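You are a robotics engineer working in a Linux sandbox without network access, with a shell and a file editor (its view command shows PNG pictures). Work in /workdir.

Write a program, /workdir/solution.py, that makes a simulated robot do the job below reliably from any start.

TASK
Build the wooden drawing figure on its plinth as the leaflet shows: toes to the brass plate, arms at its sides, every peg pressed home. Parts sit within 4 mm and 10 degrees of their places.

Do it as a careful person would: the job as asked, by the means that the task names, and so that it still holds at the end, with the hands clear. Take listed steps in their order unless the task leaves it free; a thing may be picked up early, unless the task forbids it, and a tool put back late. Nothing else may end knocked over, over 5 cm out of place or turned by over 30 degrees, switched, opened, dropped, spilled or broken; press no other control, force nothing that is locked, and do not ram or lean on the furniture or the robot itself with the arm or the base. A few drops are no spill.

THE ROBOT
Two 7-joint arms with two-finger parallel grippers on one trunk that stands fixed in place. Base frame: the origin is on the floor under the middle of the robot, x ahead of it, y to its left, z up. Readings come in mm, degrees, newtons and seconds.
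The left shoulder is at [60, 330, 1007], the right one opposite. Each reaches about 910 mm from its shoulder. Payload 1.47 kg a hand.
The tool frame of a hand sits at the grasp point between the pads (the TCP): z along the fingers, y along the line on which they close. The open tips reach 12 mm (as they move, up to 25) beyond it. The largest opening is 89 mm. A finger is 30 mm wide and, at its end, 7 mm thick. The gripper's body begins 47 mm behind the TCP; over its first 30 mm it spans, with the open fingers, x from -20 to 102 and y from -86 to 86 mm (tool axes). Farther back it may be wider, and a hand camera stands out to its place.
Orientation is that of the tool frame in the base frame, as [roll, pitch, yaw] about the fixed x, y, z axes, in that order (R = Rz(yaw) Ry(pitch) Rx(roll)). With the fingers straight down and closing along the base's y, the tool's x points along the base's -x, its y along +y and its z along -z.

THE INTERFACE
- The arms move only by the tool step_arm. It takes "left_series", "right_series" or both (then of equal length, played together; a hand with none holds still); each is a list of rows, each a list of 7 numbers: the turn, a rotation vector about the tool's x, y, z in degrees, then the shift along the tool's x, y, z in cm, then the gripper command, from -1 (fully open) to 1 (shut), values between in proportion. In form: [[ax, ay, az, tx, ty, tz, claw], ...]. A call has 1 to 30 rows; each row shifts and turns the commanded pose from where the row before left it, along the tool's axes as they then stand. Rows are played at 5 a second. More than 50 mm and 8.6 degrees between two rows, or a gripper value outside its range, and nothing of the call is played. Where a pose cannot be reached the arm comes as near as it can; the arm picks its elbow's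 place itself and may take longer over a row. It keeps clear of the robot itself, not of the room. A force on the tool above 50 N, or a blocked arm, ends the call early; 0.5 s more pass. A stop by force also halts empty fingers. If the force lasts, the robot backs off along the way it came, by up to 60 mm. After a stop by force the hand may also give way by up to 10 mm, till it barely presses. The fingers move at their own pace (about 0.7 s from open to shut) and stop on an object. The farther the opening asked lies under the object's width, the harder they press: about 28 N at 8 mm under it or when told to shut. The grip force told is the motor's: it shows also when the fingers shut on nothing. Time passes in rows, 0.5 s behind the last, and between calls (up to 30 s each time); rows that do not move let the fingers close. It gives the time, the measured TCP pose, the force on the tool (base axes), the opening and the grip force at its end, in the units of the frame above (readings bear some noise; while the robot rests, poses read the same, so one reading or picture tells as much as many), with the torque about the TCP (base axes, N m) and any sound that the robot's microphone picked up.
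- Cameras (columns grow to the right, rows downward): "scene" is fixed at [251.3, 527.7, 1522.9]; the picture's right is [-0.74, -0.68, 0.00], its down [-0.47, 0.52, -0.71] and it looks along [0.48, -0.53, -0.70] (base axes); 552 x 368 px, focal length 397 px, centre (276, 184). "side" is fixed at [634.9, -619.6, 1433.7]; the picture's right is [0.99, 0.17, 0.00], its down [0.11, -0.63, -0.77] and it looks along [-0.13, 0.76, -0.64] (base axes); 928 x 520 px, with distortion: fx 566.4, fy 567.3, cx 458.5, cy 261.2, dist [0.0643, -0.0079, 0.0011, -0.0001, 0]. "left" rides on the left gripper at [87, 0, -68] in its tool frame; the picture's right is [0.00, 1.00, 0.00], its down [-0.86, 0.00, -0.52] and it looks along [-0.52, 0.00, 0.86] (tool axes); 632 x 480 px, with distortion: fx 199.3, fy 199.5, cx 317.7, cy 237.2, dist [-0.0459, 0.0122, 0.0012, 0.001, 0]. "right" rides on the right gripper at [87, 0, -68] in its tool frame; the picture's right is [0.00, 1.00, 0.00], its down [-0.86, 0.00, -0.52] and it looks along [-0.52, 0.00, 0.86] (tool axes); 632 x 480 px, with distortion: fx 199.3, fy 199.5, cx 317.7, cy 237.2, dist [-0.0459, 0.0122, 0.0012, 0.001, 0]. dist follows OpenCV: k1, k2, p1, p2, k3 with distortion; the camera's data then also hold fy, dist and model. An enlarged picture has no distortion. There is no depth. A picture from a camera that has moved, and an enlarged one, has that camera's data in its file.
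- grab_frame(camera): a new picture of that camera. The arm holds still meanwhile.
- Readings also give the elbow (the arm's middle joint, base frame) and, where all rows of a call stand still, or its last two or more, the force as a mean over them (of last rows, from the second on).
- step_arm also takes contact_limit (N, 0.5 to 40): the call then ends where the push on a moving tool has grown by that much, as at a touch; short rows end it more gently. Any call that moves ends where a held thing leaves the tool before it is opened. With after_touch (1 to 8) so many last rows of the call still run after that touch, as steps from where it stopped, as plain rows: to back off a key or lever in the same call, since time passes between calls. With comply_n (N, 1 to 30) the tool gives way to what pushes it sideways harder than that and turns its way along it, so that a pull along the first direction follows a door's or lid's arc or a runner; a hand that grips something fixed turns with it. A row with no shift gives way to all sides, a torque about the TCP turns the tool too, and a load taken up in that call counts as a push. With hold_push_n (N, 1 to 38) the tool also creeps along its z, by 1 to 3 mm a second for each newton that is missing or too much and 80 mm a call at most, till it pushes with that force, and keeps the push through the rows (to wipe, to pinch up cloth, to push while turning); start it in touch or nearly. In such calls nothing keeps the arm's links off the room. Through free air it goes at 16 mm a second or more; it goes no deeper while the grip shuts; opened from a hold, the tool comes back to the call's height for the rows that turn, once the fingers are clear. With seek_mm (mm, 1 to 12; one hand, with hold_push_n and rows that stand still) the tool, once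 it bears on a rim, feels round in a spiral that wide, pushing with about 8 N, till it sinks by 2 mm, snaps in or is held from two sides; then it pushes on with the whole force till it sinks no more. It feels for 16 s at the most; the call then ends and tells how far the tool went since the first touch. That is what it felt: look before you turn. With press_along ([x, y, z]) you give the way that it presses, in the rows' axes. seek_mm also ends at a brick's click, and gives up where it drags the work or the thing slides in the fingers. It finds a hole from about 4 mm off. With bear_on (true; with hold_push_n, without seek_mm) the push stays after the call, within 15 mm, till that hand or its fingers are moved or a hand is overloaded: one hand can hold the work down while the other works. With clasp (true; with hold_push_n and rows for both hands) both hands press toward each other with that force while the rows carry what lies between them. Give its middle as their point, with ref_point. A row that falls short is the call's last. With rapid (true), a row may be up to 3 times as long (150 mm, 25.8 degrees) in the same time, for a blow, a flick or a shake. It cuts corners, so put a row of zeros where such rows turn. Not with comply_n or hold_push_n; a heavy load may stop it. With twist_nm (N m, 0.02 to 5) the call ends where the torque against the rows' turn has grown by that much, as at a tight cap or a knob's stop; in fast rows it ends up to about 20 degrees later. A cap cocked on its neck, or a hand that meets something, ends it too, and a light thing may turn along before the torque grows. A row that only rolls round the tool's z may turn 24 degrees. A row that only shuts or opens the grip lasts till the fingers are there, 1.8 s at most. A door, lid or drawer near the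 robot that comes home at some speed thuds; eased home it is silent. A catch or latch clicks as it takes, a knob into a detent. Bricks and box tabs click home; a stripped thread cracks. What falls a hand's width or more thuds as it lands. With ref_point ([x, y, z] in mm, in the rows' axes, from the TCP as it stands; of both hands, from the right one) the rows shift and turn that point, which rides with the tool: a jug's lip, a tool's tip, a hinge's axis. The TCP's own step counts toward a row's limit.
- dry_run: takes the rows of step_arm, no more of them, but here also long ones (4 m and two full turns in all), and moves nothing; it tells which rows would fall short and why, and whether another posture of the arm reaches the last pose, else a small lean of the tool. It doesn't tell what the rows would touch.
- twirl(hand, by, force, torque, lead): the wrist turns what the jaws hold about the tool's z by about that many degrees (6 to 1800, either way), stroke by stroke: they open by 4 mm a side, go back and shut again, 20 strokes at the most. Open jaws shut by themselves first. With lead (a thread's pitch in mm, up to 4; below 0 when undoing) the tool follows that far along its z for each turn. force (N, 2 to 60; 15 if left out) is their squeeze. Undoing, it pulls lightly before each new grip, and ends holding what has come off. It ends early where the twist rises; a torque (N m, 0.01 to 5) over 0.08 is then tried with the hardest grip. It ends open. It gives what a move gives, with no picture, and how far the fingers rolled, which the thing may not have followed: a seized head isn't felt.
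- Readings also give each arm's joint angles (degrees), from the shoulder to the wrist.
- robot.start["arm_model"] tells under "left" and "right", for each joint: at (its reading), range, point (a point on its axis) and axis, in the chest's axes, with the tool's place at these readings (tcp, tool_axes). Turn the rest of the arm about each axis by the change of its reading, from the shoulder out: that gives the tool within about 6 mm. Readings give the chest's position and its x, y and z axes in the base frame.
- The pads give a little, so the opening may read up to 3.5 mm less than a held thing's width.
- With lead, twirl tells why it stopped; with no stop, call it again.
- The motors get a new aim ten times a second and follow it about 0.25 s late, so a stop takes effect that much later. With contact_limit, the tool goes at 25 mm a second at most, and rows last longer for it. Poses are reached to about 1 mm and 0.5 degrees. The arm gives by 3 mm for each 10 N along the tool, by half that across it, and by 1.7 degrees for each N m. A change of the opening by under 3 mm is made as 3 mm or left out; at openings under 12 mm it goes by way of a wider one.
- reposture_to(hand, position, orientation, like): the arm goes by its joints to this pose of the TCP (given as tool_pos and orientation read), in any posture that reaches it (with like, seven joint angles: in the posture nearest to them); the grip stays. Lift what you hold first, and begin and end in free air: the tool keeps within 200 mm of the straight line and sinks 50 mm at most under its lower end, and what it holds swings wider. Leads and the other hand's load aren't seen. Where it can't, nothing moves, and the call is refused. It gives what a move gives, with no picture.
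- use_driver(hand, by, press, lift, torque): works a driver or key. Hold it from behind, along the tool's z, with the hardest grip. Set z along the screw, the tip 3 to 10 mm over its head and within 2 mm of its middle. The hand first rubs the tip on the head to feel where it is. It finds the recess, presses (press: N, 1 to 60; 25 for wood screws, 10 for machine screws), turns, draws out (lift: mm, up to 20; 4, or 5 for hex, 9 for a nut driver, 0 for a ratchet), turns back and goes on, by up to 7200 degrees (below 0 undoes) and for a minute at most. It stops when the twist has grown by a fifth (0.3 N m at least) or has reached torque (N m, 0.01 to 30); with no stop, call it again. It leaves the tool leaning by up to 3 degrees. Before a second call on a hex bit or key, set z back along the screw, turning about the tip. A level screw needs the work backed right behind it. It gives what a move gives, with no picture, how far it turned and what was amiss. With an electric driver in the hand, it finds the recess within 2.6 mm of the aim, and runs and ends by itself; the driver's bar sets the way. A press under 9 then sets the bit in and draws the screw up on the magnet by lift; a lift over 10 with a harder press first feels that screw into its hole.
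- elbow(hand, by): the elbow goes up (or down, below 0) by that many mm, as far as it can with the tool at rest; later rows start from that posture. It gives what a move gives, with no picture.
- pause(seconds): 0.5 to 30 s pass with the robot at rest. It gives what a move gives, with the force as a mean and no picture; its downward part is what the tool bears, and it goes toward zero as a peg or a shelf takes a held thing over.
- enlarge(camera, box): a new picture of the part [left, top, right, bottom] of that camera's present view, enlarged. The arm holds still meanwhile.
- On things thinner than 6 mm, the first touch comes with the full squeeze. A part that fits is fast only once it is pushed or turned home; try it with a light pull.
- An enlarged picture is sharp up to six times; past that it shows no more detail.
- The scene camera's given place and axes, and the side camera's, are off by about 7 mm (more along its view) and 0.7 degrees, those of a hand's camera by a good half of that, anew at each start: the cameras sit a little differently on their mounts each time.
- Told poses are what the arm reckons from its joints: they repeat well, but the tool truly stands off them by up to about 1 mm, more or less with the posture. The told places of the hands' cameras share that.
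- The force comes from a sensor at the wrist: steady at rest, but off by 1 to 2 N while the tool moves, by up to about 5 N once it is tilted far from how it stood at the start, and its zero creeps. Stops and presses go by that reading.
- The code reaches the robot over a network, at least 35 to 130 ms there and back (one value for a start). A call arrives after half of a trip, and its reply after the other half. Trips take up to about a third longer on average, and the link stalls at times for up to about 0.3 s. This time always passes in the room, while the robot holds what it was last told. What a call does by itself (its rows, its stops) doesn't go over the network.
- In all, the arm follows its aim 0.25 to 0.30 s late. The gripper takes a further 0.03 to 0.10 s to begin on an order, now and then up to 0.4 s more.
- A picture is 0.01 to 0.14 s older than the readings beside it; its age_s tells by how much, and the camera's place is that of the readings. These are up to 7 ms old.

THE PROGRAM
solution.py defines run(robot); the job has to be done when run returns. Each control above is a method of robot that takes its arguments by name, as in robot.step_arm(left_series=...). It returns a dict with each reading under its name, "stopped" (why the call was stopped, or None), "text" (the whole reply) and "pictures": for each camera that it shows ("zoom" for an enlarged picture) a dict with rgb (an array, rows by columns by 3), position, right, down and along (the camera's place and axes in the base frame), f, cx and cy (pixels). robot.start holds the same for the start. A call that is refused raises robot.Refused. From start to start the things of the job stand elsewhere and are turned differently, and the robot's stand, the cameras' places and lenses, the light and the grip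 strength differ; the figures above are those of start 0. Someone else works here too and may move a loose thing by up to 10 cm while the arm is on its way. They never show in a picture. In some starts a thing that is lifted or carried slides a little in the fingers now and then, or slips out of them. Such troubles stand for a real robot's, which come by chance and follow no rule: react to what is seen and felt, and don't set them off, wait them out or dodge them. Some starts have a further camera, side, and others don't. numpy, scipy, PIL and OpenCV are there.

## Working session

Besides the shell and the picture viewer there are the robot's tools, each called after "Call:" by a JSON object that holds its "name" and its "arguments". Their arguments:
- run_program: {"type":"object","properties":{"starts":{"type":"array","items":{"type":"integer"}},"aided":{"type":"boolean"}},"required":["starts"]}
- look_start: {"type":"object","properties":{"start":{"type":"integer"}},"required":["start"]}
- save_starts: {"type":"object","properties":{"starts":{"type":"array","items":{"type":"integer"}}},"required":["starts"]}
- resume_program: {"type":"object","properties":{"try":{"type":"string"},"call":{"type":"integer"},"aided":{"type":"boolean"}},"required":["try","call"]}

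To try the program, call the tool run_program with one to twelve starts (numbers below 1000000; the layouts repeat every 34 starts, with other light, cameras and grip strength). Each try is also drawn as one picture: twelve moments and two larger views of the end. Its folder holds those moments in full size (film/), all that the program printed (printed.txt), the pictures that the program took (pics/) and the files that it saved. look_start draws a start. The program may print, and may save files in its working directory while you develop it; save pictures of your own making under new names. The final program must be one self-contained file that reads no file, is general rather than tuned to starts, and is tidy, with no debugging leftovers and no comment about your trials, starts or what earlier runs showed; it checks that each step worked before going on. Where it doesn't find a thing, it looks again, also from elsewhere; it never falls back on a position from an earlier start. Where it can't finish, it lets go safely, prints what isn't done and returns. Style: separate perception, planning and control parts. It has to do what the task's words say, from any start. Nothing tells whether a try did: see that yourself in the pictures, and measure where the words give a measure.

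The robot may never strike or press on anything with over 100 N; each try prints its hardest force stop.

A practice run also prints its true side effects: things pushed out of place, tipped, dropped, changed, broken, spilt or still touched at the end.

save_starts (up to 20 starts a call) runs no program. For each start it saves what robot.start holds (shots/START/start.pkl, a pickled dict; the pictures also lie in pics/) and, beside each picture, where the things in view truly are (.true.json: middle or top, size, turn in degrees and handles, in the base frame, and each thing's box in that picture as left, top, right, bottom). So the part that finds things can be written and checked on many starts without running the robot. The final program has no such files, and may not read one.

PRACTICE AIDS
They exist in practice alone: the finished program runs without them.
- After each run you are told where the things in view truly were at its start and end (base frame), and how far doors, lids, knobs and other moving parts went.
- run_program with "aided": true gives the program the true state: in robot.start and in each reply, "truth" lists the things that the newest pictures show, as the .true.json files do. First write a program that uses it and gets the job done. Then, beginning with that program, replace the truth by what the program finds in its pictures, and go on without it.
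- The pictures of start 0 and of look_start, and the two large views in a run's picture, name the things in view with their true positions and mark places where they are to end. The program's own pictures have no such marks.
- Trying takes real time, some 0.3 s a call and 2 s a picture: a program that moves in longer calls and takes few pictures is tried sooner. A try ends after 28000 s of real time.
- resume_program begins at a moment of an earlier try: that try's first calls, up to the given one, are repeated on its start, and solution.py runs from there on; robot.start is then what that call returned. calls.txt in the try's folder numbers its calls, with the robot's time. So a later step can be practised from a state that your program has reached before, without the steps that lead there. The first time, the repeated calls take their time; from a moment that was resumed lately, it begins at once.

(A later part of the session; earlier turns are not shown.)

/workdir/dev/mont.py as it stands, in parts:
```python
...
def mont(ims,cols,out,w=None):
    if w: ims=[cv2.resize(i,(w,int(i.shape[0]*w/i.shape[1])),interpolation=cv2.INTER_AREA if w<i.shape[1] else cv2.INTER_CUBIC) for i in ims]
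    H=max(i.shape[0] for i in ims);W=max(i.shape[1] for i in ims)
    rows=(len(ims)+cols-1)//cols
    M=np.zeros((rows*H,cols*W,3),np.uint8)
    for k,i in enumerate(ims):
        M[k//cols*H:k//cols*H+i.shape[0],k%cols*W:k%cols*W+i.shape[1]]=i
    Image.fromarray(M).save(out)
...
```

Call:
{"name": "run_program", "arguments": {"starts": [14], "aided": true}}

```text
start 14: the program ran to its end; ended at 366 s after 304 calls; force stops 0; side effects: none; picture: runs/011_start14/film.png
truly, at the start (base frame, mm): figure plinth middle [609.0, -38.0, 749.0], turned -165.0 degrees; wooden pelvis middle [625.0, -173.0, 770.0], turned -86.0 degrees; wooden arm middle [691.0, -178.0, 840.0], turned 94.0 degrees; wooden arm middle [696.0, -237.0, 840.0], turned -86.0 degrees; wooden foot middle [551.0, 227.0, 764.0], turned -94.0 degrees; wooden shin middle [610.0, 223.0, 785.0], turned -94.0 degrees; wooden thigh middle [665.0, 220.0, 786.0], turned -94.0 degrees; wooden foot middle [546.0, 147.0, 764.0], turned -94.0 degrees; wooden shin middle [660.0, 140.0, 785.0], turned -94.0 degrees; wooden thigh middle [605.0, 143.0, 786.0], turned -94.0 degrees; waist ball middle [566.0, -162.0, 763.0], turned -86.0 degrees; wooden chest piece middle [631.0, -257.0, 784.0], turned -86.0 degrees; wooden neck middle [570.0, -217.0, 760.0], turned -86.0 degrees; wooden head middle [574.0, -272.0, 771.0], turned -86.0 degrees; leg board middle [607.0, 183.0, 748.0], turned -94.0 degrees; figure leaflet middle [832.0, 180.0, 873.0], turned -90.0 degrees
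truly, at the end (base frame, mm): figure plinth middle [609.0, -38.0, 749.0], turned -165.0 degrees; wooden pelvis middle [625.0, -173.0, 770.0], turned -86.0 degrees; wooden arm middle [691.0, -178.0, 840.0], turned 94.0 degrees; wooden arm middle [696.0, -237.0, 840.0], turned -86.0 degrees; wooden foot middle [551.0, 227.0, 764.0], turned -94.0 degrees; wooden shin middle [610.0, 223.0, 785.0], turned -94.0 degrees; wooden thigh middle [665.0, 220.0, 786.0], turned -94.0 degrees; wooden foot middle [546.0, 147.0, 764.0], turned -94.0 degrees; wooden shin middle [660.0, 140.0, 785.0], turned -94.0 degrees; wooden thigh middle [605.0, 143.0, 786.0], turned -94.0 degrees; waist ball middle [566.0, -162.0, 763.0], turned -86.0 degrees; wooden chest piece middle [631.0, -257.0, 784.0], turned -86.0 degrees; wooden neck middle [570.0, -217.0, 760.0], turned -86.0 degrees; wooden head middle [574.0, -272.0, 771.0], turned -86.0 degrees
```

```bash
cd /workdir; D=$(ls -d runs/*/ | tail -1); python3 - <<E
import pickle,numpy as np
from scipy.spatial.transform import Rotation as Rot
np.set_printoptions(precision=1,suppress=True,linewidth=150)
L=pickle.load(open('${D}log.pkl','rb'))
C0=L[0]['C']
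for l in L:
    if l['tag'][0]=='0': print(l['tag'],l['C'][:3,3]-C0[:3,3],l['T'][:3,3]-C0[:3,3],np.degrees(Rot.from_matrix(l['T'][:3,:3]@l['C'][:3,:3].T).as_rotvec()),l['F'],l['q']-L[0]['q'])
E
```

```text
0rest [0. 0. 0.] [ 0.  -0.1  0.1] [-0.1  0.1  0.1] [-0.3  0.   0. ] [0. 0. 0. 0. 0. 0. 0.]
0rest [0. 0. 0.] [ 0.  -0.1  0.1] [-0.1  0.1  0.1] [-0.1 -0.1  0. ] [0. 0. 0. 0. 0. 0. 0.]
0rest [0. 0. 0.] [ 0.  -0.1  0.1] [-0.1  0.1  0.1] [-0.2  0.  -0.1] [0.  0.  0.  0.  0.1 0.  0. ]
0free [0.3 0.  0. ] [ 0.  -0.1  0.1] [-0.1  0.1  0.1] [-0.3  0.   0. ] [0.  0.  0.  0.  0.1 0.  0. ]
0free [0.6 0.  0. ] [ 0.  -0.1  0.1] [-0.1  0.1  0.1] [-0.3 -0.1  0. ] [0.  0.  0.  0.  0.1 0.  0. ]
0free [0.9 0.  0. ] [ 0.  -0.1  0.1] [-0.1  0.1  0.1] [-0.2  0.   0. ] [0.  0.  0.  0.  0.1 0.  0. ]
0free [1.2 0.  0. ] [1.6 0.3 0.1] [-0.1  0.1  0.1] [-0.4  0.1  0. ] [ 0.3  0.2 -0.1 -0.4  0.1  0.2 -0.1]
0free [1.5 0.  0. ] [1.6 0.3 0.2] [-0.1  0.1  0.1] [-0.3  0.  -0.2] [ 0.2  0.2 -0.1 -0.4  0.1  0.2 -0.1]
0free [1.8 0.  0. ] [1.6 0.4 0.2] [-0.1  0.1  0.1] [-0.4  0.   0. ] [ 0.2  0.2 -0.1 -0.4  0.1  0.2 -0.1]
0free [1.5 0.  0. ] [1.6 0.4 0.2] [-0.1  0.1  0.1] [-0.2  0.1  0. ] [ 0.2  0.2 -0.1 -0.4  0.1  0.2 -0.1]
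0free [1.2 0.  0. ] [1.6 0.4 0.2] [-0.1  0.1  0.1] [-0.4  0.   0. ] [ 0.2  0.2 -0.1 -0.4  0.1  0.2 -0.1]
0free [0.9 0.  0. ] [1.6 0.4 0.2] [-0.1  0.1  0.1] [-0.4  0.1 -0.1] [ 0.2  0.2 -0.1 -0.4  0.1  0.2 -0.1]
0free [0.6 0.  0. ] [ 0.  -0.1  0.1] [-0.1  0.1  0.1] [-0.3 -0.2  0. ] [ 0.   0.   0.   0.   0.1  0.  -0.1]
0free [0.3 0.  0. ] [ 0.1 -0.1  0. ] [-0.1  0.1  0.1] [-0.2  0.   0.1] [ 0.   0.   0.   0.   0.1  0.  -0.1]
0free [0. 0. 0.] [ 0.1 -0.1  0.1] [-0.1  0.1  0.1] [-0.4  0.  -0.1] [ 0.   0.   0.   0.   0.1  0.  -0.1]
0free [0.  0.3 0. ] [ 0.1 -0.1  0.1] [-0.1  0.1  0.1] [-0.3  0.1  0.1] [ 0.   0.   0.   0.   0.1  0.  -0.1]
0free [0.  0.6 0. ] [ 0.1 -0.1  0.1] [-0.1  0.1  0.1] [-0.4  0.   0. ] [ 0.   0.   0.   0.   0.1  0.  -0.1]
0free [0.  0.9 0. ] [0.1 1.5 0.3] [-0.1  0.1  0.1] [-0.1  0.  -0.1] [0.1 0.  0.  0.1 0.1 0.  0.1]
0free [0.  1.2 0. ] [0.1 1.5 0.2] [-0.1  0.1  0.1] [-0.3 -0.1 -0.1] [0.1 0.  0.  0.1 0.1 0.  0.1]
0free [0.  1.5 0. ] [0.1 1.5 0.2] [-0.1  0.1  0.1] [-0.1 -0.2  0.1] [0.1 0.  0.  0.1 0.1 0.  0.1]
0free [0.  1.8 0. ] [0.1 1.5 0.2] [-0.1  0.1  0.1] [-0.3 -0.1  0.2] [0.1 0.  0.  0.1 0.1 0.  0.1]
0free [0.  1.5 0. ] [0.1 1.5 0.2] [-0.1  0.1  0.1] [-0.4 -0.2  0.1] [0.1 0.  0.  0.1 0.1 0.  0.1]
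0free [0.  1.2 0. ] [0.1 1.5 0.2] [-0.1  0.1  0.1] [-0.3 -0.1  0.1] [0.1 0.  0.  0.1 0.1 0.  0.1]
0free [0.  0.9 0. ] [0.1 1.5 0.2] [-0.1  0.1  0.1] [-0.2 -0.1  0. ] [0.1 0.  0.  0.1 0.1 0.  0.1]
0free [0.  0.6 0. ] [0.1 1.5 0.2] [-0.1  0.1  0.1] [-0.2  0.   0. ] [0.1 0.  0.  0.1 0.1 0.  0.1]
0free [0.  0.3 0. ] [ 0.  -0.1 -0.1] [-0.1  0.1  0.1] [-0.3  0.   0. ] [ 0.   0.   0.   0.   0.1  0.  -0.1]
0free [0. 0. 0.] [ 0.  -0.1 -0.1] [-0.1  0.1  0.1] [-0.3  0.   0. ] [ 0.   0.   0.   0.   0.1  0.  -0.1]
0free [0.  0.  0.3] [ 0.  -0.1 -0.1] [-0.1  0.1  0.1] [0.  0.  0.1] [ 0.   0.   0.   0.   0.1  0.  -0.1]
0free [0.  0.  0.6] [0.  0.1 1. ] [-0.1  0.1  0.1] [ 0.   0.2 -0.3] [ 0.  -0.1  0.1  0.   0.2  0.1 -0.1]
0free [0.  0.  0.9] [0.  0.1 0.9] [-0.1  0.1  0.1] [-0.1  0.1 -0.3] [ 0.  -0.1  0.1  0.   0.2  0.1 -0.1]
0free [0.  0.  1.2] [0.  0.1 0.9] [-0.1  0.1  0.1] [-0.2  0.2 -0.4] [ 0.  -0.1  0.1  0.   0.2  0.1 -0.1]
0free [0.  0.  1.5] [0.  0.1 0.9] [-0.1  0.1  0.1] [-0.2  0.2 -0.4] [ 0.  -0.1  0.1  0.   0.2  0.1 -0.1]
0free [0.  0.  1.8] [0.2 0.  1.9] [-0.1  0.1  0.1] [0.  0.4 0. ] [-0.1 -0.2  0.2  0.   0.3  0.2 -0.2]
0free [0.  0.  1.5] [0.2 0.  1.9] [-0.1  0.1  0.1] [ 0.   0.4 -0.2] [-0.1 -0.2  0.2  0.   0.3  0.2 -0.2]
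0free [0.  0.  1.2] [0.2 0.  0.9] [-0.1  0.1  0.1] [ 0.2  0.1 -0.1] [ 0.  -0.1  0.1  0.   0.2  0.1 -0.1]
0free [0.  0.  0.9] [0.2 0.  0.9] [-0.1  0.1  0.1] [ 0.2  0.1 -0.2] [ 0.  -0.1  0.1  0.   0.2  0.1 -0.1]
0free [0.  0.  0.6] [0.2 0.  0.9] [-0.1  0.1  0.1] [ 0.1  0.  -0.2] [ 0.  -0.1  0.1  0.   0.2  0.1 -0.1]
0free [0.  0.  0.3] [ 0.  -0.1  0.1] [-0.1  0.1  0.1] [ 0.2  0.4 -0.2] [ 0.   0.  -0.1  0.   0.1  0.  -0.1]
0free [0. 0. 0.] [ 0.  -0.2  0.1] [-0.1  0.1  0.1] [ 0.1  0.2 -0.1] [ 0.   0.   0.   0.   0.1  0.  -0.1]
0load [ 0.  0. -2.] [ 0.2  0.  -2. ] [-0.1  0.1  0.1] [-0.1  0.   0.1] [ 0.2  0.2 -0.3  0.  -0.1 -0.2  0. ]
0load [ 0.  0. -4.] [ 0.1 -0.1 -4. ] [-0.1  0.1  0.1] [ 0.  -0.1  0. ] [ 0.3  0.4 -0.5  0.  -0.3 -0.4  0.1]
0load [ 0.  0. -6.] [ 0.1  0.  -5.9] [-0.1  0.1  0.1] [ 0.   0.2 -0.1] [ 0.4  0.5 -0.7 -0.1 -0.4 -0.6  0.2]
0load [ 0.  0. -8.] [ 0.2 -0.1 -6. ] [-0.1  0.1  0.1] [-1.6  0.1  3.7] [ 0.5  0.5 -0.7  0.  -0.5 -0.6  0.2]
0load [  0.   0. -10.] [ 0.2 -0.1 -6. ] [-0.2  0.1  0.1] [-4.2  0.   7.9] [ 0.5  0.6 -0.8 -0.1 -0.5 -0.6  0.3]
0load [  0.   0. -12.] [ 0.2 -0.1 -6. ] [-0.2  0.1  0.1] [-6.3 -0.2 12.1] [ 0.6  0.6 -0.8 -0.1 -0.5 -0.6  0.3]
0load [  0.   0. -14.] [ 0.2  0.  -6. ] [-0.3  0.1  0.1] [-8.6 -0.2 16. ] [ 0.6  0.6 -0.8 -0.1 -0.5 -0.6  0.3]
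0load [  0.   0. -16.] [ 0.2  0.  -6. ] [-0.3 -0.   0.1] [-10.6  -0.4  20. ] [ 0.7  0.6 -0.9 -0.1 -0.6 -0.6  0.3]
0load [  0.   0. -18.] [ 0.2  0.  -6.1] [-0.3 -0.   0.1] [-12.6  -0.6  23.8] [ 0.7  0.6 -0.9 -0.2 -0.6 -0.6  0.3]
0hold [  0.   0. -18.] [ 0.3  0.  -6.1] [-0.3 -0.   0.1] [-12.7  -0.4  24. ] [ 0.7  0.6 -0.9 -0.2 -0.6 -0.6  0.3]
0hold [  0.   0. -18.] [ 0.3  0.  -6.1] [-0.3 -0.   0.1] [-12.4  -0.7  23.9] [ 0.7  0.6 -0.9 -0.2 -0.6 -0.6  0.3]
0side [  2.   0. -18.] [ 1.5  0.1 -6. ] [-0.4  0.1  0.1] [-13.7  -0.6  24.3] [ 0.9  0.7 -1.  -0.4 -0.6 -0.5  0.3]
0side [  0.   0. -18.] [ 1.5  0.1 -6. ] [-0.3 -0.   0.1] [-9.1 -0.5 22.5] [ 0.8  0.6 -1.  -0.3 -0.6 -0.6  0.3]
0side [  0.   2. -18.] [ 1.5  0.1 -6. ] [-0.5 -0.   0.1] [-10.4  -2.9  23. ] [ 1.   0.6 -1.  -0.4 -0.7 -0.6  0.4]
0side [  0.   0. -18.] [ 1.5  0.1 -6. ] [-0.3 -0.   0.1] [-9.3 -0.5 22.3] [ 0.9  0.6 -1.  -0.3 -0.6 -0.6  0.3]
0unload [  0.   0. -16.] [ 1.5  0.  -6.1] [-0.3 -0.   0.1] [-6.4  0.  18.7] [ 0.1  1.3  0.  -0.4 -1.5  0.   0.8]
0unload [  0.   0. -14.] [ 1.5  0.  -6. ] [-0.2 -0.   0.1] [-4.5  0.1 14.7] [ 0.1  1.3  0.  -0.4 -1.5  0.   0.7]
0unload [  0.   0. -12.] [ 1.5  0.  -6. ] [-0.2 -0.   0.1] [-2.6  0.2 10.8] [ 0.   1.3  0.  -0.4 -1.4 -0.1  0.7]
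0unload [  0.   0. -10.] [ 1.5  0.  -6. ] [-0.1 -0.   0.1] [-0.6  0.3  6.9] [ 0.   1.3  0.  -0.3 -1.4 -0.1  0.7]
0unload [ 0.  0. -8.] [ 1.4  0.  -6. ] [-0.1  0.   0. ] [1.6 0.4 2.9] [ 0.   1.2  0.1 -0.3 -1.3 -0.2  0.7]
0unload [ 0.  0. -6.] [-0.2 -0.2 -6.1] [-0.1  0.1  0.1] [0.3 0.1 0.5] [-0.2  1.1  0.1 -0.1 -1.2 -0.1  0.6]
0unload [ 0.  0. -4.] [-0.3 -0.4 -3.8] [-0.1  0.1  0.1] [-0.1  0.1 -0.1] [-0.3  0.9  0.3  0.  -1.   0.1  0.5]
0unload [ 0.  0. -2.] [-0.2 -0.3 -2. ] [-0.1  0.1  0.1] [-0.3 -0.2 -0.3] [-0.4  0.7  0.5  0.  -0.8  0.2  0.4]
0unload [0. 0. 0.] [-0.3 -0.4  0. ] [-0.1  0.1  0.1] [-0.2 -0.2 -0.4] [-0.5  0.5  0.7  0.  -0.6  0.4  0.3]
```

```bash
cd /workdir; ls; ls dev runs; cat dev/base.py; cat dev/kin.py
```

```text
dev
pics
runs
shots
solution.py
start0
dev:
base.py
e1.py
e2.py
e3.py
e4.py
e5.py
e6.py
e7.py
kin.py
kin0.py
lib.py
mont.py
rect.py
summ.py
truth.py

runs:
003_start0
004_start11
005_start11
006_start14
007_start14
008_start14
009_start14
010_start48
011_start14
import time, pickle
import numpy as np
from scipy.spatial.transform import Rotation as Rot
from PIL import Image

def pose(R=None,p=None):
    T=np.eye(4)
    if R is not None: T[:3,:3]=R
    if p is not None: T[:3,3]=p
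    return T
def rot(axis,deg):
    a=np.eye(3)['xyz'.index(axis)] if isinstance(axis,str) else np.asarray(axis,float)/np.linalg.norm(axis)
    return Rot.from_rotvec(a*np.radians(deg)).as_matrix()
def toolR(yaw,tilt=0):
    """yaw: heading of tool +x when upright; tilt>0 camera up"""
    return rot('z',yaw)@np.diag([1.,-1,-1])@rot('y',tilt)
CAMP=np.array([87.,0,-68]); CAMD=np.array([-0.5175,0,0.8557])
class Bot:
    def __init__(s,robot):
        s.r=robot; s.last=dict(robot.start); s.claw={'left':-1.,'right':-1.}; s.n=0; s.log=[]
    def upd(s,r):
        s.last.update(r); return r
    def T(s,h):
        return pose(Rot.from_euler('xyz',s.last[h+'_orientation'],degrees=True).as_matrix(),s.last[h+'_tool_pos'])
    def rows(s,h,T1,mm=40,deg=8,T0=None):
        T0=s.T(h) if T0 is None else T0
        rv=Rot.from_matrix(T0[:3,:3].T@T1[:3,:3]).as_rotvec()
        d=T1[:3,3]-T0[:3,3]
        n=max(1,int(np.ceil(max(np.linalg.norm(d)/mm,np.degrees(np.linalg.norm(rv))/deg))))
        out=[]
        for i in range(n):
            R=T0[:3,:3]@Rot.from_rotvec(rv*i/n).as_matrix()
            out.append([*np.degrees(rv/n),*(R.T@d/n/10),s.claw[h]])
        return [[float(v) for v in r] for r in out]
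    def move(s,h,T1,mm=40,deg=8,**kw):
        rows=s.rows(h,T1,mm,deg)
        for i in range(0,len(rows),30):
            r=s.upd(s.r.step_arm(**{h+'_series':rows[i:i+30]},**kw))
            if r['stopped']: print('STOP',r['stopped']); break
        return r
    def err(s,h,T1):
        T=s.T(h); return np.round(T[:3,3]-T1[:3,3],2), round(float(np.degrees(Rot.from_matrix(T[:3,:3].T@T1[:3,:3]).magnitude())),2)
    def grip(s,h,w):
        s.claw[h]=float(np.clip(1-2*w/88.8,-1,1))
        return s.upd(s.r.step_arm(**{h+'_series':[[0,0,0,0,0,0,s.claw[h]]]}))
    def repose(s,h,T1,like=None):
        kw={} if like is None else {'like':[float(v) for v in like]}
        return s.upd(s.r.reposture_to(hand=h,position=[float(v) for v in T1[:3,3]],orientation=[float(v) for v in Rot.from_matrix(T1[:3,:3]).as_euler('xyz',degrees=True)],**kw))
    def view(s,target,yaw,tilt,dist):
        R=toolR(yaw,tilt); c=np.array(target,float)-R@CAMD*dist
        return pose(R,c-R@CAMP)
    def zoom(s,h,name,k=3,c=None):
        p=s.r.start['pictures'][h]; H,W=p['rgb'].shape[:2]
        cx,cy=(p['cx'],p['cy']) if c is None else c
        w,hh=W/k/2,H/k/2
        cx=min(max(cx,w),W-w); cy=min(max(cy,hh),H-hh)
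        r=s.r.enlarge(camera=h,box=[cx-w,cy-hh,cx+w,cy+hh])
        d=dict(r['pictures']['zoom']); d['cam']=h; d['truth']=r.get('truth')
        for a in('left','right'): d['T'+a]=s.T(a); d['open'+a]=s.last[a+'_opening']; d['q'+a]=s.last[a+'_joint angles']
        pickle.dump(d,open(name+'.pkl','wb'))
        return d
    def pix(s,h,X):
        if h in('left','right'):
            T=s.T(h); x=T[:3,:3].T@(np.array(X,float)-T[:3,3])-CAMP
            v=np.array([x[1],x@np.array([-0.8557,0,-0.5175]),x@CAMD])
        else:
            p=s.r.start['pictures'][h]; x=np.array(X,float)-p['position']; v=np.array([x@p['right'],x@p['down'],x@p['along']])
        p=s.r.start['pictures'][h]
        return p['cx']+p['f']*v[0]/v[2],p['cy']+p['f']*v[1]/v[2]
SIGNS={'left':np.array([-1,1,-1,1,-1,1,-1.]),'right':np.ones(7)}
LIM=np.array([[-175,175],[-116,118],[-175,175],[-3,181],[-175,175],[-95,178],[-175,175.]])
UPPER=np.array([52.5,0,293.]);FORE=np.array([-77.5,0,342.5]);HAND=np.array([-76,0,246.8]);FLIP=np.diag([-1.,-1,1])
SH={'left':np.array([60,330,1007.]),'right':np.array([60,-330,1007.])}
def Rz(a):
    c,s=np.cos(a),np.sin(a);R=np.zeros(np.shape(a)+(3,3));R[...,0,0]=c;R[...,1,1]=c;R[...,0,1]=-s;R[...,1,0]=s;R[...,2,2]=1;return R
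def Ry(a):
    c,s=np.cos(a),np.sin(a);R=np.zeros(np.shape(a)+(3,3));R[...,0,0]=c;R[...,2,2]=c;R[...,0,2]=s;R[...,2,0]=-s;R[...,1,1]=1;return R
def fk(h,q):
    a=np.radians(np.asarray(q,float))*SIGNS[h]
    R=Rz(a[...,0])@Ry(a[...,1])@Rz(a[...,2]);E=SH[h]+R@UPPER
    R=R@Ry(a[...,3]);W=E+R@FORE
    R=R@Rz(a[...,4])@Ry(a[...,5]);P=W+R@HAND
    return R@Rz(a[...,6])@FLIP,P,E,W
def ik(h,T,step=2.5,margin=6):
    a7=np.radians(np.arange(-175+margin,175-margin+.1,step))
    R6=T[:3,:3]@FLIP@Rz(-a7);W=T[:3,3]-R6@HAND;n=W-SH[h];d=np.linalg.norm(n,axis=1);n/=d[:,None]
    lu,lf=np.linalg.norm(UPPER),np.linalg.norm(FORE)
    c=(d*d-lu*lu-lf*lf)/(2*lu*lf);ok=abs(c)<1
    a4=np.arccos(np.clip(c,-1,1))+np.arctan2(UPPER[0],UPPER[2])-np.arctan2(FORE[0],FORE[2])
    w=(Ry(-a4)@UPPER+FORE)/d[:,None]
    y6=R6[:,:,1];ny=(n*y6).sum(1);yp=y6-ny[:,None]*n;s=np.linalg.norm(yp,axis=1)+1e-9;yp/=s[:,None]
    k=-w[:,2]*ny/(s*np.abs(w[:,0])+1e-9);ok&=abs(k)<1
    out=[]
    for sg in(1,-1):
        m=k[:,None]*yp+sg*np.sqrt(np.clip(1-k*k,0,1))[:,None]*np.cross(n,yp)
        z4=w[:,2:3]*n+np.abs(w[:,0:1])*m
        x4=w[:,0:1]*n-np.sign(w[:,0:1])*w[:,2:3]*m
        R4=np.stack([x4,np.cross(z4,x4),z4],-1);R3=R4@Ry(-a4);Q=R4.transpose(0,2,1)@R6
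        a5=np.arctan2(-Q[:,0,1],Q[:,1,1]);a6=np.arctan2(-Q[:,2,0],Q[:,2,2])
        a6=np.where(a6<-np.pi*.75,a6+2*np.pi,a6)
        for f in(1,-1):
            a2=f*np.arccos(np.clip(R3[:,2,2],-1,1));a1=np.arctan2(f*R3[:,1,2],f*R3[:,0,2]);a3=np.arctan2(f*R3[:,2,1],-f*R3[:,2,0])
            out.append((np.degrees(np.stack([a1,a2,a3,a4,a5,a6,a7],1))*SIGNS[h])[ok])
    q=np.concatenate(out)
    return q[((q>LIM[:,0]+margin)&(q<LIM[:,1]-margin)).all(1)]
def best_q(h,T,ref=None):
    q=ik(h,T)
    if len(q)==0: return None
    R,P,E,W=fk(h,q)
    cost=-E[:,2]/100+(q[:,0]/90)**2+(q[:,2]/90)**2+.3*(q[:,4]/90)**2+(np.maximum(0,25-abs(q[:,5]))/15)**2+(np.maximum(0,abs(q[:,6])-140)/25)**2+(np.maximum(0,45-q[:,3])/10)**2
    if ref is not None: cost+=(((q-ref)/120)**2).sum(1)
    return q[np.argmin(cost)]
def go(b,h,T,verbose=True):
    q0=np.array(b.last[h+'_joint angles']);q=best_q(h,T,q0)
    if q is None: print('no ik',h,T[:3,3]);return False
    t=b.last['time']
    try: r=b.repose(h,T,q)
    except b.r.Refused as e: print('refused',e);return False
    if verbose: print(h,'dq',np.round(q-q0),'qerr',np.round(np.array(b.last[h+'_joint angles'])-q,1),b.err(h,T),'dt',round(b.last['time']-t,1),r['stopped'])
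    return True
def tipz(w): return np.sqrt(55**2-(w/2-8.5)**2)-29.7
def alltruth(robot,b=None):
    tr={}
    for t in robot.start['truth']: tr.setdefault(t['name'].replace('wooden ',''),[]).append(t)
    return tr
def F(b,h): return b.last[h+'_ft_force']
def extra(r):
    return [l.split('; the comm')[0] for l in r['text'].split('\n') if not any(l.startswith(k) for k in('time','left_','right_','chest','left joints','right joints'))]
def near(y,c=180):
    return (y-c+90)%180-90+c
def tell(b,cam,name,at=None):
    r=b.r.grab_frame(camera=cam)
    L=[t for t in r['truth'] if name in t['name']]
    if at is not None and L: L=[min(L,key=lambda t:np.linalg.norm(np.array(t['centre'])-at))]
    return [(t['centre'],t['yaw'],t['tilt']) for t in L]
def nudge(b,h,d,rv=(0,0,0),n=1,still=1,**kw):
    R=b.T(h)[:3,:3]
    row=[float(v) for v in(*(R.T@np.array(rv,float)/n),*(R.T@np.array(d,float)/10/n),b.claw[h])]
    return b.upd(b.r.step_arm(**{h+'_series':[row]*n+[[0,0,0,0,0,0,b.claw[h]]]*still},**kw))
def settle(b,h,T1,n=3):
    nudge(b,h,[0,0,0],still=1)
    for i in range(n):
        T=b.T(h);d=T1[:3,3]-T[:3,3];rv=np.degrees(Rot.from_matrix(T1[:3,:3]@T[:3,:3].T).as_rotvec())
        if np.linalg.norm(d)<.3 and np.linalg.norm(rv)<.25: break
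        nudge(b,h,d,rv)
LOG=[]
def press(b,h,D,f0,fmax=20,verbose=True,step=1.5):
    snap=False
    for i in range(40):
        T=b.T(h);f=np.array(F(b,h))-f0
        d=(D[:3,3]-T[:3,3])*.6+f*.25;d[2]=-step
        rv=np.degrees(Rot.from_matrix(D[:3,:3]@T[:3,:3].T).as_rotvec())*.7
        r=nudge(b,h,d,rv,still=1);f=np.array(F(b,h))-f0
        LOG.append((h,d,rv,b.T(h),f,b.last[h+'_joint angles'],b.last[h+'_moment'],i))
        e=extra(r)
        if verbose or e or f[2]>fmax: print('    ',i,*b.err(h,D),np.round(f,1),e)
        if any('snap' in x for x in e): snap=True;break
        if f[2]>fmax or b.T(h)[2,3]<D[2,3]-4: break
    nudge(b,h,[0,0,max(0,f[2])/1.6],still=0)
    return snap
```

```bash
cd /workdir; cat dev/e6.py; echo ------; cat dev/e7.py; cat dev/truth.py dev/mont.py dev/rect.py
```

```text
def run(robot):
    b=Bot(robot)
    tr=alltruth(robot)
    pl=tr['figure plinth'][0]; Rp=rot('z',pl['yaw']); P0=np.array(pl['centre'])+[0,0,9]
    home=lambda h:go(b,h,pose(toolR(180),[380,400 if h=='left' else -400,1100]),False)
    def toppress(h,X,gy,fmax,verbose,nm):
        b.grip(h,0)
        D=pose(toolR(gy),X+[0,0,tipz(0)]);U=D.copy();U[2,3]+=5;b.move(h,U);settle(b,h,U,2)
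        s=press(b,h,D,np.array(F(b,h)),fmax,verbose,2)
        U[2,3]+=15;b.move(h,U);print('   top ->',s,tell(b,h,nm,X))
    def do(h,nm,k,gy,tilt,up,wd,dest,dyaw,opn=14,verbose=False,base=757,off=(0,0,0),fmax=17,top=None):
        t=tr[nm][k]; c=np.array(t['centre']); yaw=t['yaw']
        c=c+rot('z',yaw)@off
        part=pose(rot('z',yaw),[c[0],c[1],base])
        R=toolR(gy,tilt)
        G=pose(R,part[:3,3]+rot('z',yaw)@up-R[:,2]*tipz(wd))
        A=G.copy();A[2,3]=1000
        go(b,h,A,False);b.grip(h,wd+opn);b.move(h,G,mm=20);settle(b,h,G,1);b.grip(h,0)
        G=b.T(h);hold=np.linalg.inv(part)@G
        U=G.copy();U[2,3]+=12;b.move(h,U,mm=4);A[2,3]=max(1000,G[2,3]+100);b.move(h,A,mm=25)
        D=pose(rot('z',dyaw),P0+Rp@dest)@hold
        A2=D.copy();A2[2,3]=max(1000,D[2,3]+30)
        if A2[2,3]>1000:
            B=pose(A2[:3,:3],[A2[0,3]-130,A2[1,3]-100,A2[2,3]]);go(b,h,B,False)
        go(b,h,A2,False)
        U=D.copy();U[2,3]+=10;b.move(h,U,mm=20);settle(b,h,U)
        print(nm,k,'open',b.last[h+'_opening'],b.err(h,U),tell(b,h,nm,D[:3,3]))
        if b.last[h+'_opening']<5: raise StopIteration
        f0=np.array(F(b,h))
        s=press(b,h,D,f0,fmax,verbose)
        b.grip(h,wd+8);A2[2,3]+=15;b.move(h,A2,mm=20)
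        print('   ->',s,tell(b,h,nm,D[:3,3]),np.round(P0+Rp@dest,1))
        if top and not s: toppress(h,P0+Rp@dest+[0,0,top],near(dyaw),36,True,nm)
        if A2[2,3]>1020: go(b,h,B,False)
    home('right')
    try:
        for k,sd in enumerate((1,-1)): do('left','foot',k,176,0,[0,7,3],17,[16*sd,0,0],pl['yaw'],off=(0,11,0),top=22)
        for k,sd in enumerate((1,-1)): do('left','shin',k,176,0,[0,0,31],19,[16*sd,0,22],-75,top=64)
        for k,sd in enumerate((1,-1)): do('left','thigh',k,176,0,[0,0,33],25,[16*sd,0,86],-75,top=66)
        home('left')
        do('right','pelvis',0,184,-15,[0,0,4],55,[0,0,152],pl['yaw'],10,fmax=6,top=34)
        do('right','waist ball',0,184,-15,[0,0,4],28,[0,0,186],-86,top=20)
        do('right','chest piece',0,184,-15,[0,0,35],55,[0,0,206],pl['yaw'],10,True,fmax=18)
    except StopIteration: print('LOST')
    home('right')
    go(b,'left',b.view(P0+[0,0,150],130,-59,260),False)
    d=b.zoom('left','fig',1.7)
    pickle.dump(LOG,open('log.pkl','wb'))
------
def run(robot):
    b=Bot(robot)
    L=[]
    def step(h,C,d,rv=(0,0,0),still=1,tag=''):
        R=C[:3,:3]
        row=[float(v) for v in(*(R.T@np.array(rv,float)),*(R.T@np.array(d,float)/10),b.claw[h])]
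        r=b.upd(b.r.step_arm(**{h+'_series':[row]+[[0,0,0,0,0,0,b.claw[h]]]*still}))
        C=pose(Rot.from_rotvec(np.radians(rv)).as_matrix()@R,C[:3,3]+d)
        L.append(dict(h=h,C=C,T=b.T(h),F=np.array(F(b,h)),M=np.array(b.last[h+'_moment']),q=np.array(b.last[h+'_joint angles']),tag=tag,t=b.last['time']))
        return C
    for n,(h,p,yaw,tilt) in enumerate((('right',[600,-420,740],180,0),('right',[700,-420,740],90,0),('right',[560,-420,740],0,45),('left',[560,380,740],0,55),('left',[620,400,740],180,-15),('right',[609,-38,758],180,0),('right',[609,-38,758],20,60))):
        b.grip(h,0)
        R=toolR(yaw,tilt)
        low=max((R@[x,0,z])[2]*-1 for x,z in((15,21),(-15,21),(11,24.7),(-11,24.7)))
        C=pose(R,np.array(p)+[0,0,low+6])
        A=C.copy();A[2,3]=950;go(b,h,A,False)
        rows=b.rows(h,C,25,T0=A);b.upd(robot.step_arm(**{h+'_series':rows}))
        for i in range(3): C=step(h,C,np.zeros(3),tag=f'{n}rest')
        if n in(0,2):
            for d in [[.3,0,0]]*6+[[-.3,0,0]]*6+[[0,.3,0]]*6+[[0,-.3,0]]*6+[[0,0,.3]]*6+[[0,0,-.3]]*6: C=step(h,C,np.array(d),tag=f'{n}free')
        f0=F(b,h)[2];k=0
        while F(b,h)[2]-f0<22 and k<20: C=step(h,C,np.array([0,0,-2.]),tag=f'{n}load');k+=1
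        for i in range(2): C=step(h,C,np.zeros(3),still=8,tag=f'{n}hold')
        for d in([2,0,0],[-2,0,0],[0,2,0],[0,-2,0]): C=step(h,C,np.array(d,float),tag=f'{n}side')
        for i in range(k): C=step(h,C,np.array([0,0,2.]),tag=f'{n}unload')
        b.move(h,A)
        go(b,h,pose(toolR(180),[380,400 if h=='left' else -400,1100]),False)
    pickle.dump(L,open('log.pkl','wb'))
import json,glob,pickle,sys
def truth(s):
    best={}
    lists=[json.load(open(f))['things'] for f in sorted(glob.glob(f'/workdir/shots/{s}/pics/*.true.json'))]
    out=[]
    for l in lists:
        for t in l:
            k=(t['name'],tuple(t['centre']))
            if k not in best: best[k]=t
    return list(best.values())
if __name__=='__main__':
  for s in sys.argv[1:]:
    st=pickle.load(open(f'/workdir/shots/{s}/start.pkl','rb'))
    print('---',s,list(st['pictures']), st['chest position'], st['left_tool_pos'],st['right_tool_pos'], st['pictures']['scene']['position'], st['pictures']['left']['f'], st['pictures']['left']['rgb'].shape,st['pictures']['scene']['rgb'].shape)
    for t in sorted(truth(s),key=lambda t:t['name']):
        print('  %-20s'%t['name'],t['centre'],t['size'],t['yaw'],t['tilt'],t['foot_top_z'])
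import sys,pickle,numpy as np,cv2
from PIL import Image
def mont(ims,cols,out,w=None):
    if w: ims=[cv2.resize(i,(w,int(i.shape[0]*w/i.shape[1])),interpolation=cv2.INTER_AREA if w<i.shape[1] else cv2.INTER_CUBIC) for i in ims]
    H=max(i.shape[0] for i in ims);W=max(i.shape[1] for i in ims)
    rows=(len(ims)+cols-1)//cols
    M=np.zeros((rows*H,cols*W,3),np.uint8)
    for k,i in enumerate(ims):
        M[k//cols*H:k//cols*H+i.shape[0],k%cols*W:k%cols*W+i.shape[1]]=i
    Image.fromarray(M).save(out)
if __name__=='__main__':
    ims=[]
    for s in range(34):
        st=pickle.load(open(f'/workdir/shots/{s}/start.pkl','rb'))
        i=st['pictures']['scene']['rgb'].copy()
        cv2.putText(i,str(s),(5,30),0,1,(255,0,0),2)
        ims.append(i)
    mont(ims[:16],4,'/workdir/pics/m0.png',440)
    mont(ims[16:],4,'/workdir/pics/m1.png',440)
import sys,pickle,numpy as np,cv2
def proj(d,X):
    x=X-d['position'];z=x@d['along']
    return np.stack([d['cx']+d['f']*(x@d['right'])/z,d['cy']+d['f']*(x@d['down'])/z],-1)
def rect(d,O,U,V,ur,vr,s,grid=10,gamma=1):
    u=np.arange(ur[0],ur[1],1/s);v=np.arange(vr[0],vr[1],1/s)
    X=O+u[None,:,None]*U+v[:,None,None]*V
    p=proj(d,X).astype(np.float32)-.5
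    im=cv2.remap(d['rgb'],p[...,0],p[...,1],cv2.INTER_CUBIC)
    im=(255*(im/255.)**gamma).astype(np.uint8)
    ov=im.copy()
    if grid:
      for a in range(int(np.ceil(ur[0]/grid))*grid,int(ur[1]),grid):
        x=int((a-ur[0])*s);cv2.line(ov,(x,0),(x,len(v)),(0,255,255) if a else (255,0,0),1);cv2.putText(im,str(a),(x+1,10),0,.35,(255,0,0));cv2.putText(ov,str(a),(x+1,10),0,.35,(255,0,0))
      for a in range(int(np.ceil(vr[0]/grid))*grid,int(vr[1]),grid):
        y=int((a-vr[0])*s);cv2.line(ov,(0,y),(len(u),y),(0,255,255) if a else (255,0,0),1);cv2.putText(im,str(a),(0,y-1),0,.35,(255,0,0));cv2.putText(ov,str(a),(0,y-1),0,.35,(255,0,0))
    return cv2.addWeighted(im,.7,ov,.3,0)
```

View /workdir/start0/pics/000_side.png

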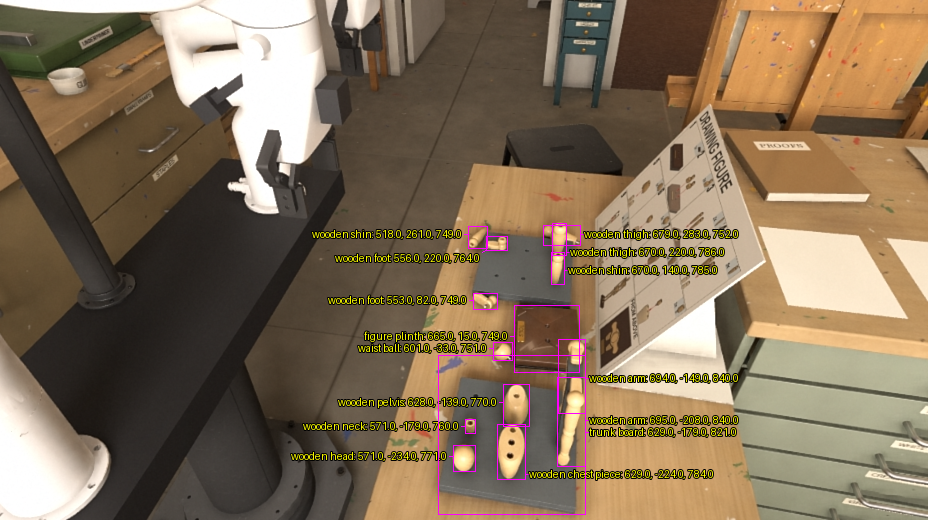

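```bash
cd /workdir; ls runs/005_start11 runs/006_start14 runs/004_start11 pics | head -150; python3 -c "
import sys; sys.path.insert(0,'dev')
import pickle
from mont import mont
ims=[pickle.load(open(f'runs/005_start11/{n}{k}.pkl','rb'))['rgb'] for n in ('chest','ball') for k in range(3)]
print([i.shape for i in ims])
mont(ims,3,'pics/t.png',600)
"
```

```text
pics:
a.png
b.png
m0.png
m1.png

runs/004_start11:
L0.pkl
L1.pkl
L2.pkl
L3.pkl
R0.pkl
R1.pkl
R2.pkl
R3.pkl
calls.txt
film
film.png
pics
printed.txt
solution.py

runs/005_start11:
ball0.pkl
ball1.pkl
ball2.pkl
calls.txt
chest0.pkl
chest1.pkl
chest2.pkl
film
film.png
g180_0.pkl
g180_20.pkl
g180_40.pkl
g180_60.pkl
g180_88.pkl
g90_0.pkl
g90_20.pkl
g90_40.pkl
g90_60.pkl
g90_88.pkl
gw180_0.pkl
gw180_88.pkl
gw90_0.pkl
gw90_88.pkl
gz180_0.pkl
gz180_20.pkl
gz180_40.pkl
gz180_60.pkl
gz180_88.pkl
gz90_0.pkl
gz90_20.pkl
gz90_40.pkl
gz90_60.pkl
gz90_88.pkl
head0.pkl
head1.pkl
head2.pkl
neck0.pkl
neck1.pkl
neck2.pkl
own_0.pkl
own_20.pkl
own_40.pkl
own_60.pkl
own_88.pkl
pelvis0.pkl
pelvis1.pkl
pelvis2.pkl
pics
printed.txt
solution.py

runs/006_start14:
arm0.pkl
arm1.pkl
arm2.pkl
arm3.pkl
armown.pkl
calls.txt
chest0.pkl
chest1.pkl
chest2.pkl
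chest3.pkl
chestown.pkl
film
film.png
foot0.pkl
foot1.pkl
foot2.pkl
foot3.pkl
footown.pkl
head0.pkl
head1.pkl
head2.pkl
head3.pkl
headown.pkl
neck0.pkl
neck1.pkl
neck2.pkl
neck3.pkl
neckown.pkl
pelvis0.pkl
pelvis1.pkl
pelvis2.pkl
pelvis3.pkl
pelvisown.pkl
pics
plinth1.pkl
printed.txt
shin0.pkl
shin1.pkl
shin2.pkl
shin3.pkl
shinown.pkl
solution.py
thigh0.pkl
thigh1.pkl
thigh2.pkl
thigh3.pkl
thighown.pkl
waist0.pkl
waist1.pkl
waist2.pkl
waist3.pkl
waistown.pkl
[(479, 632, 3), (479, 632, 3), (479, 632, 3), (479, 632, 3), (479, 632, 3), (479, 632, 3)]
```

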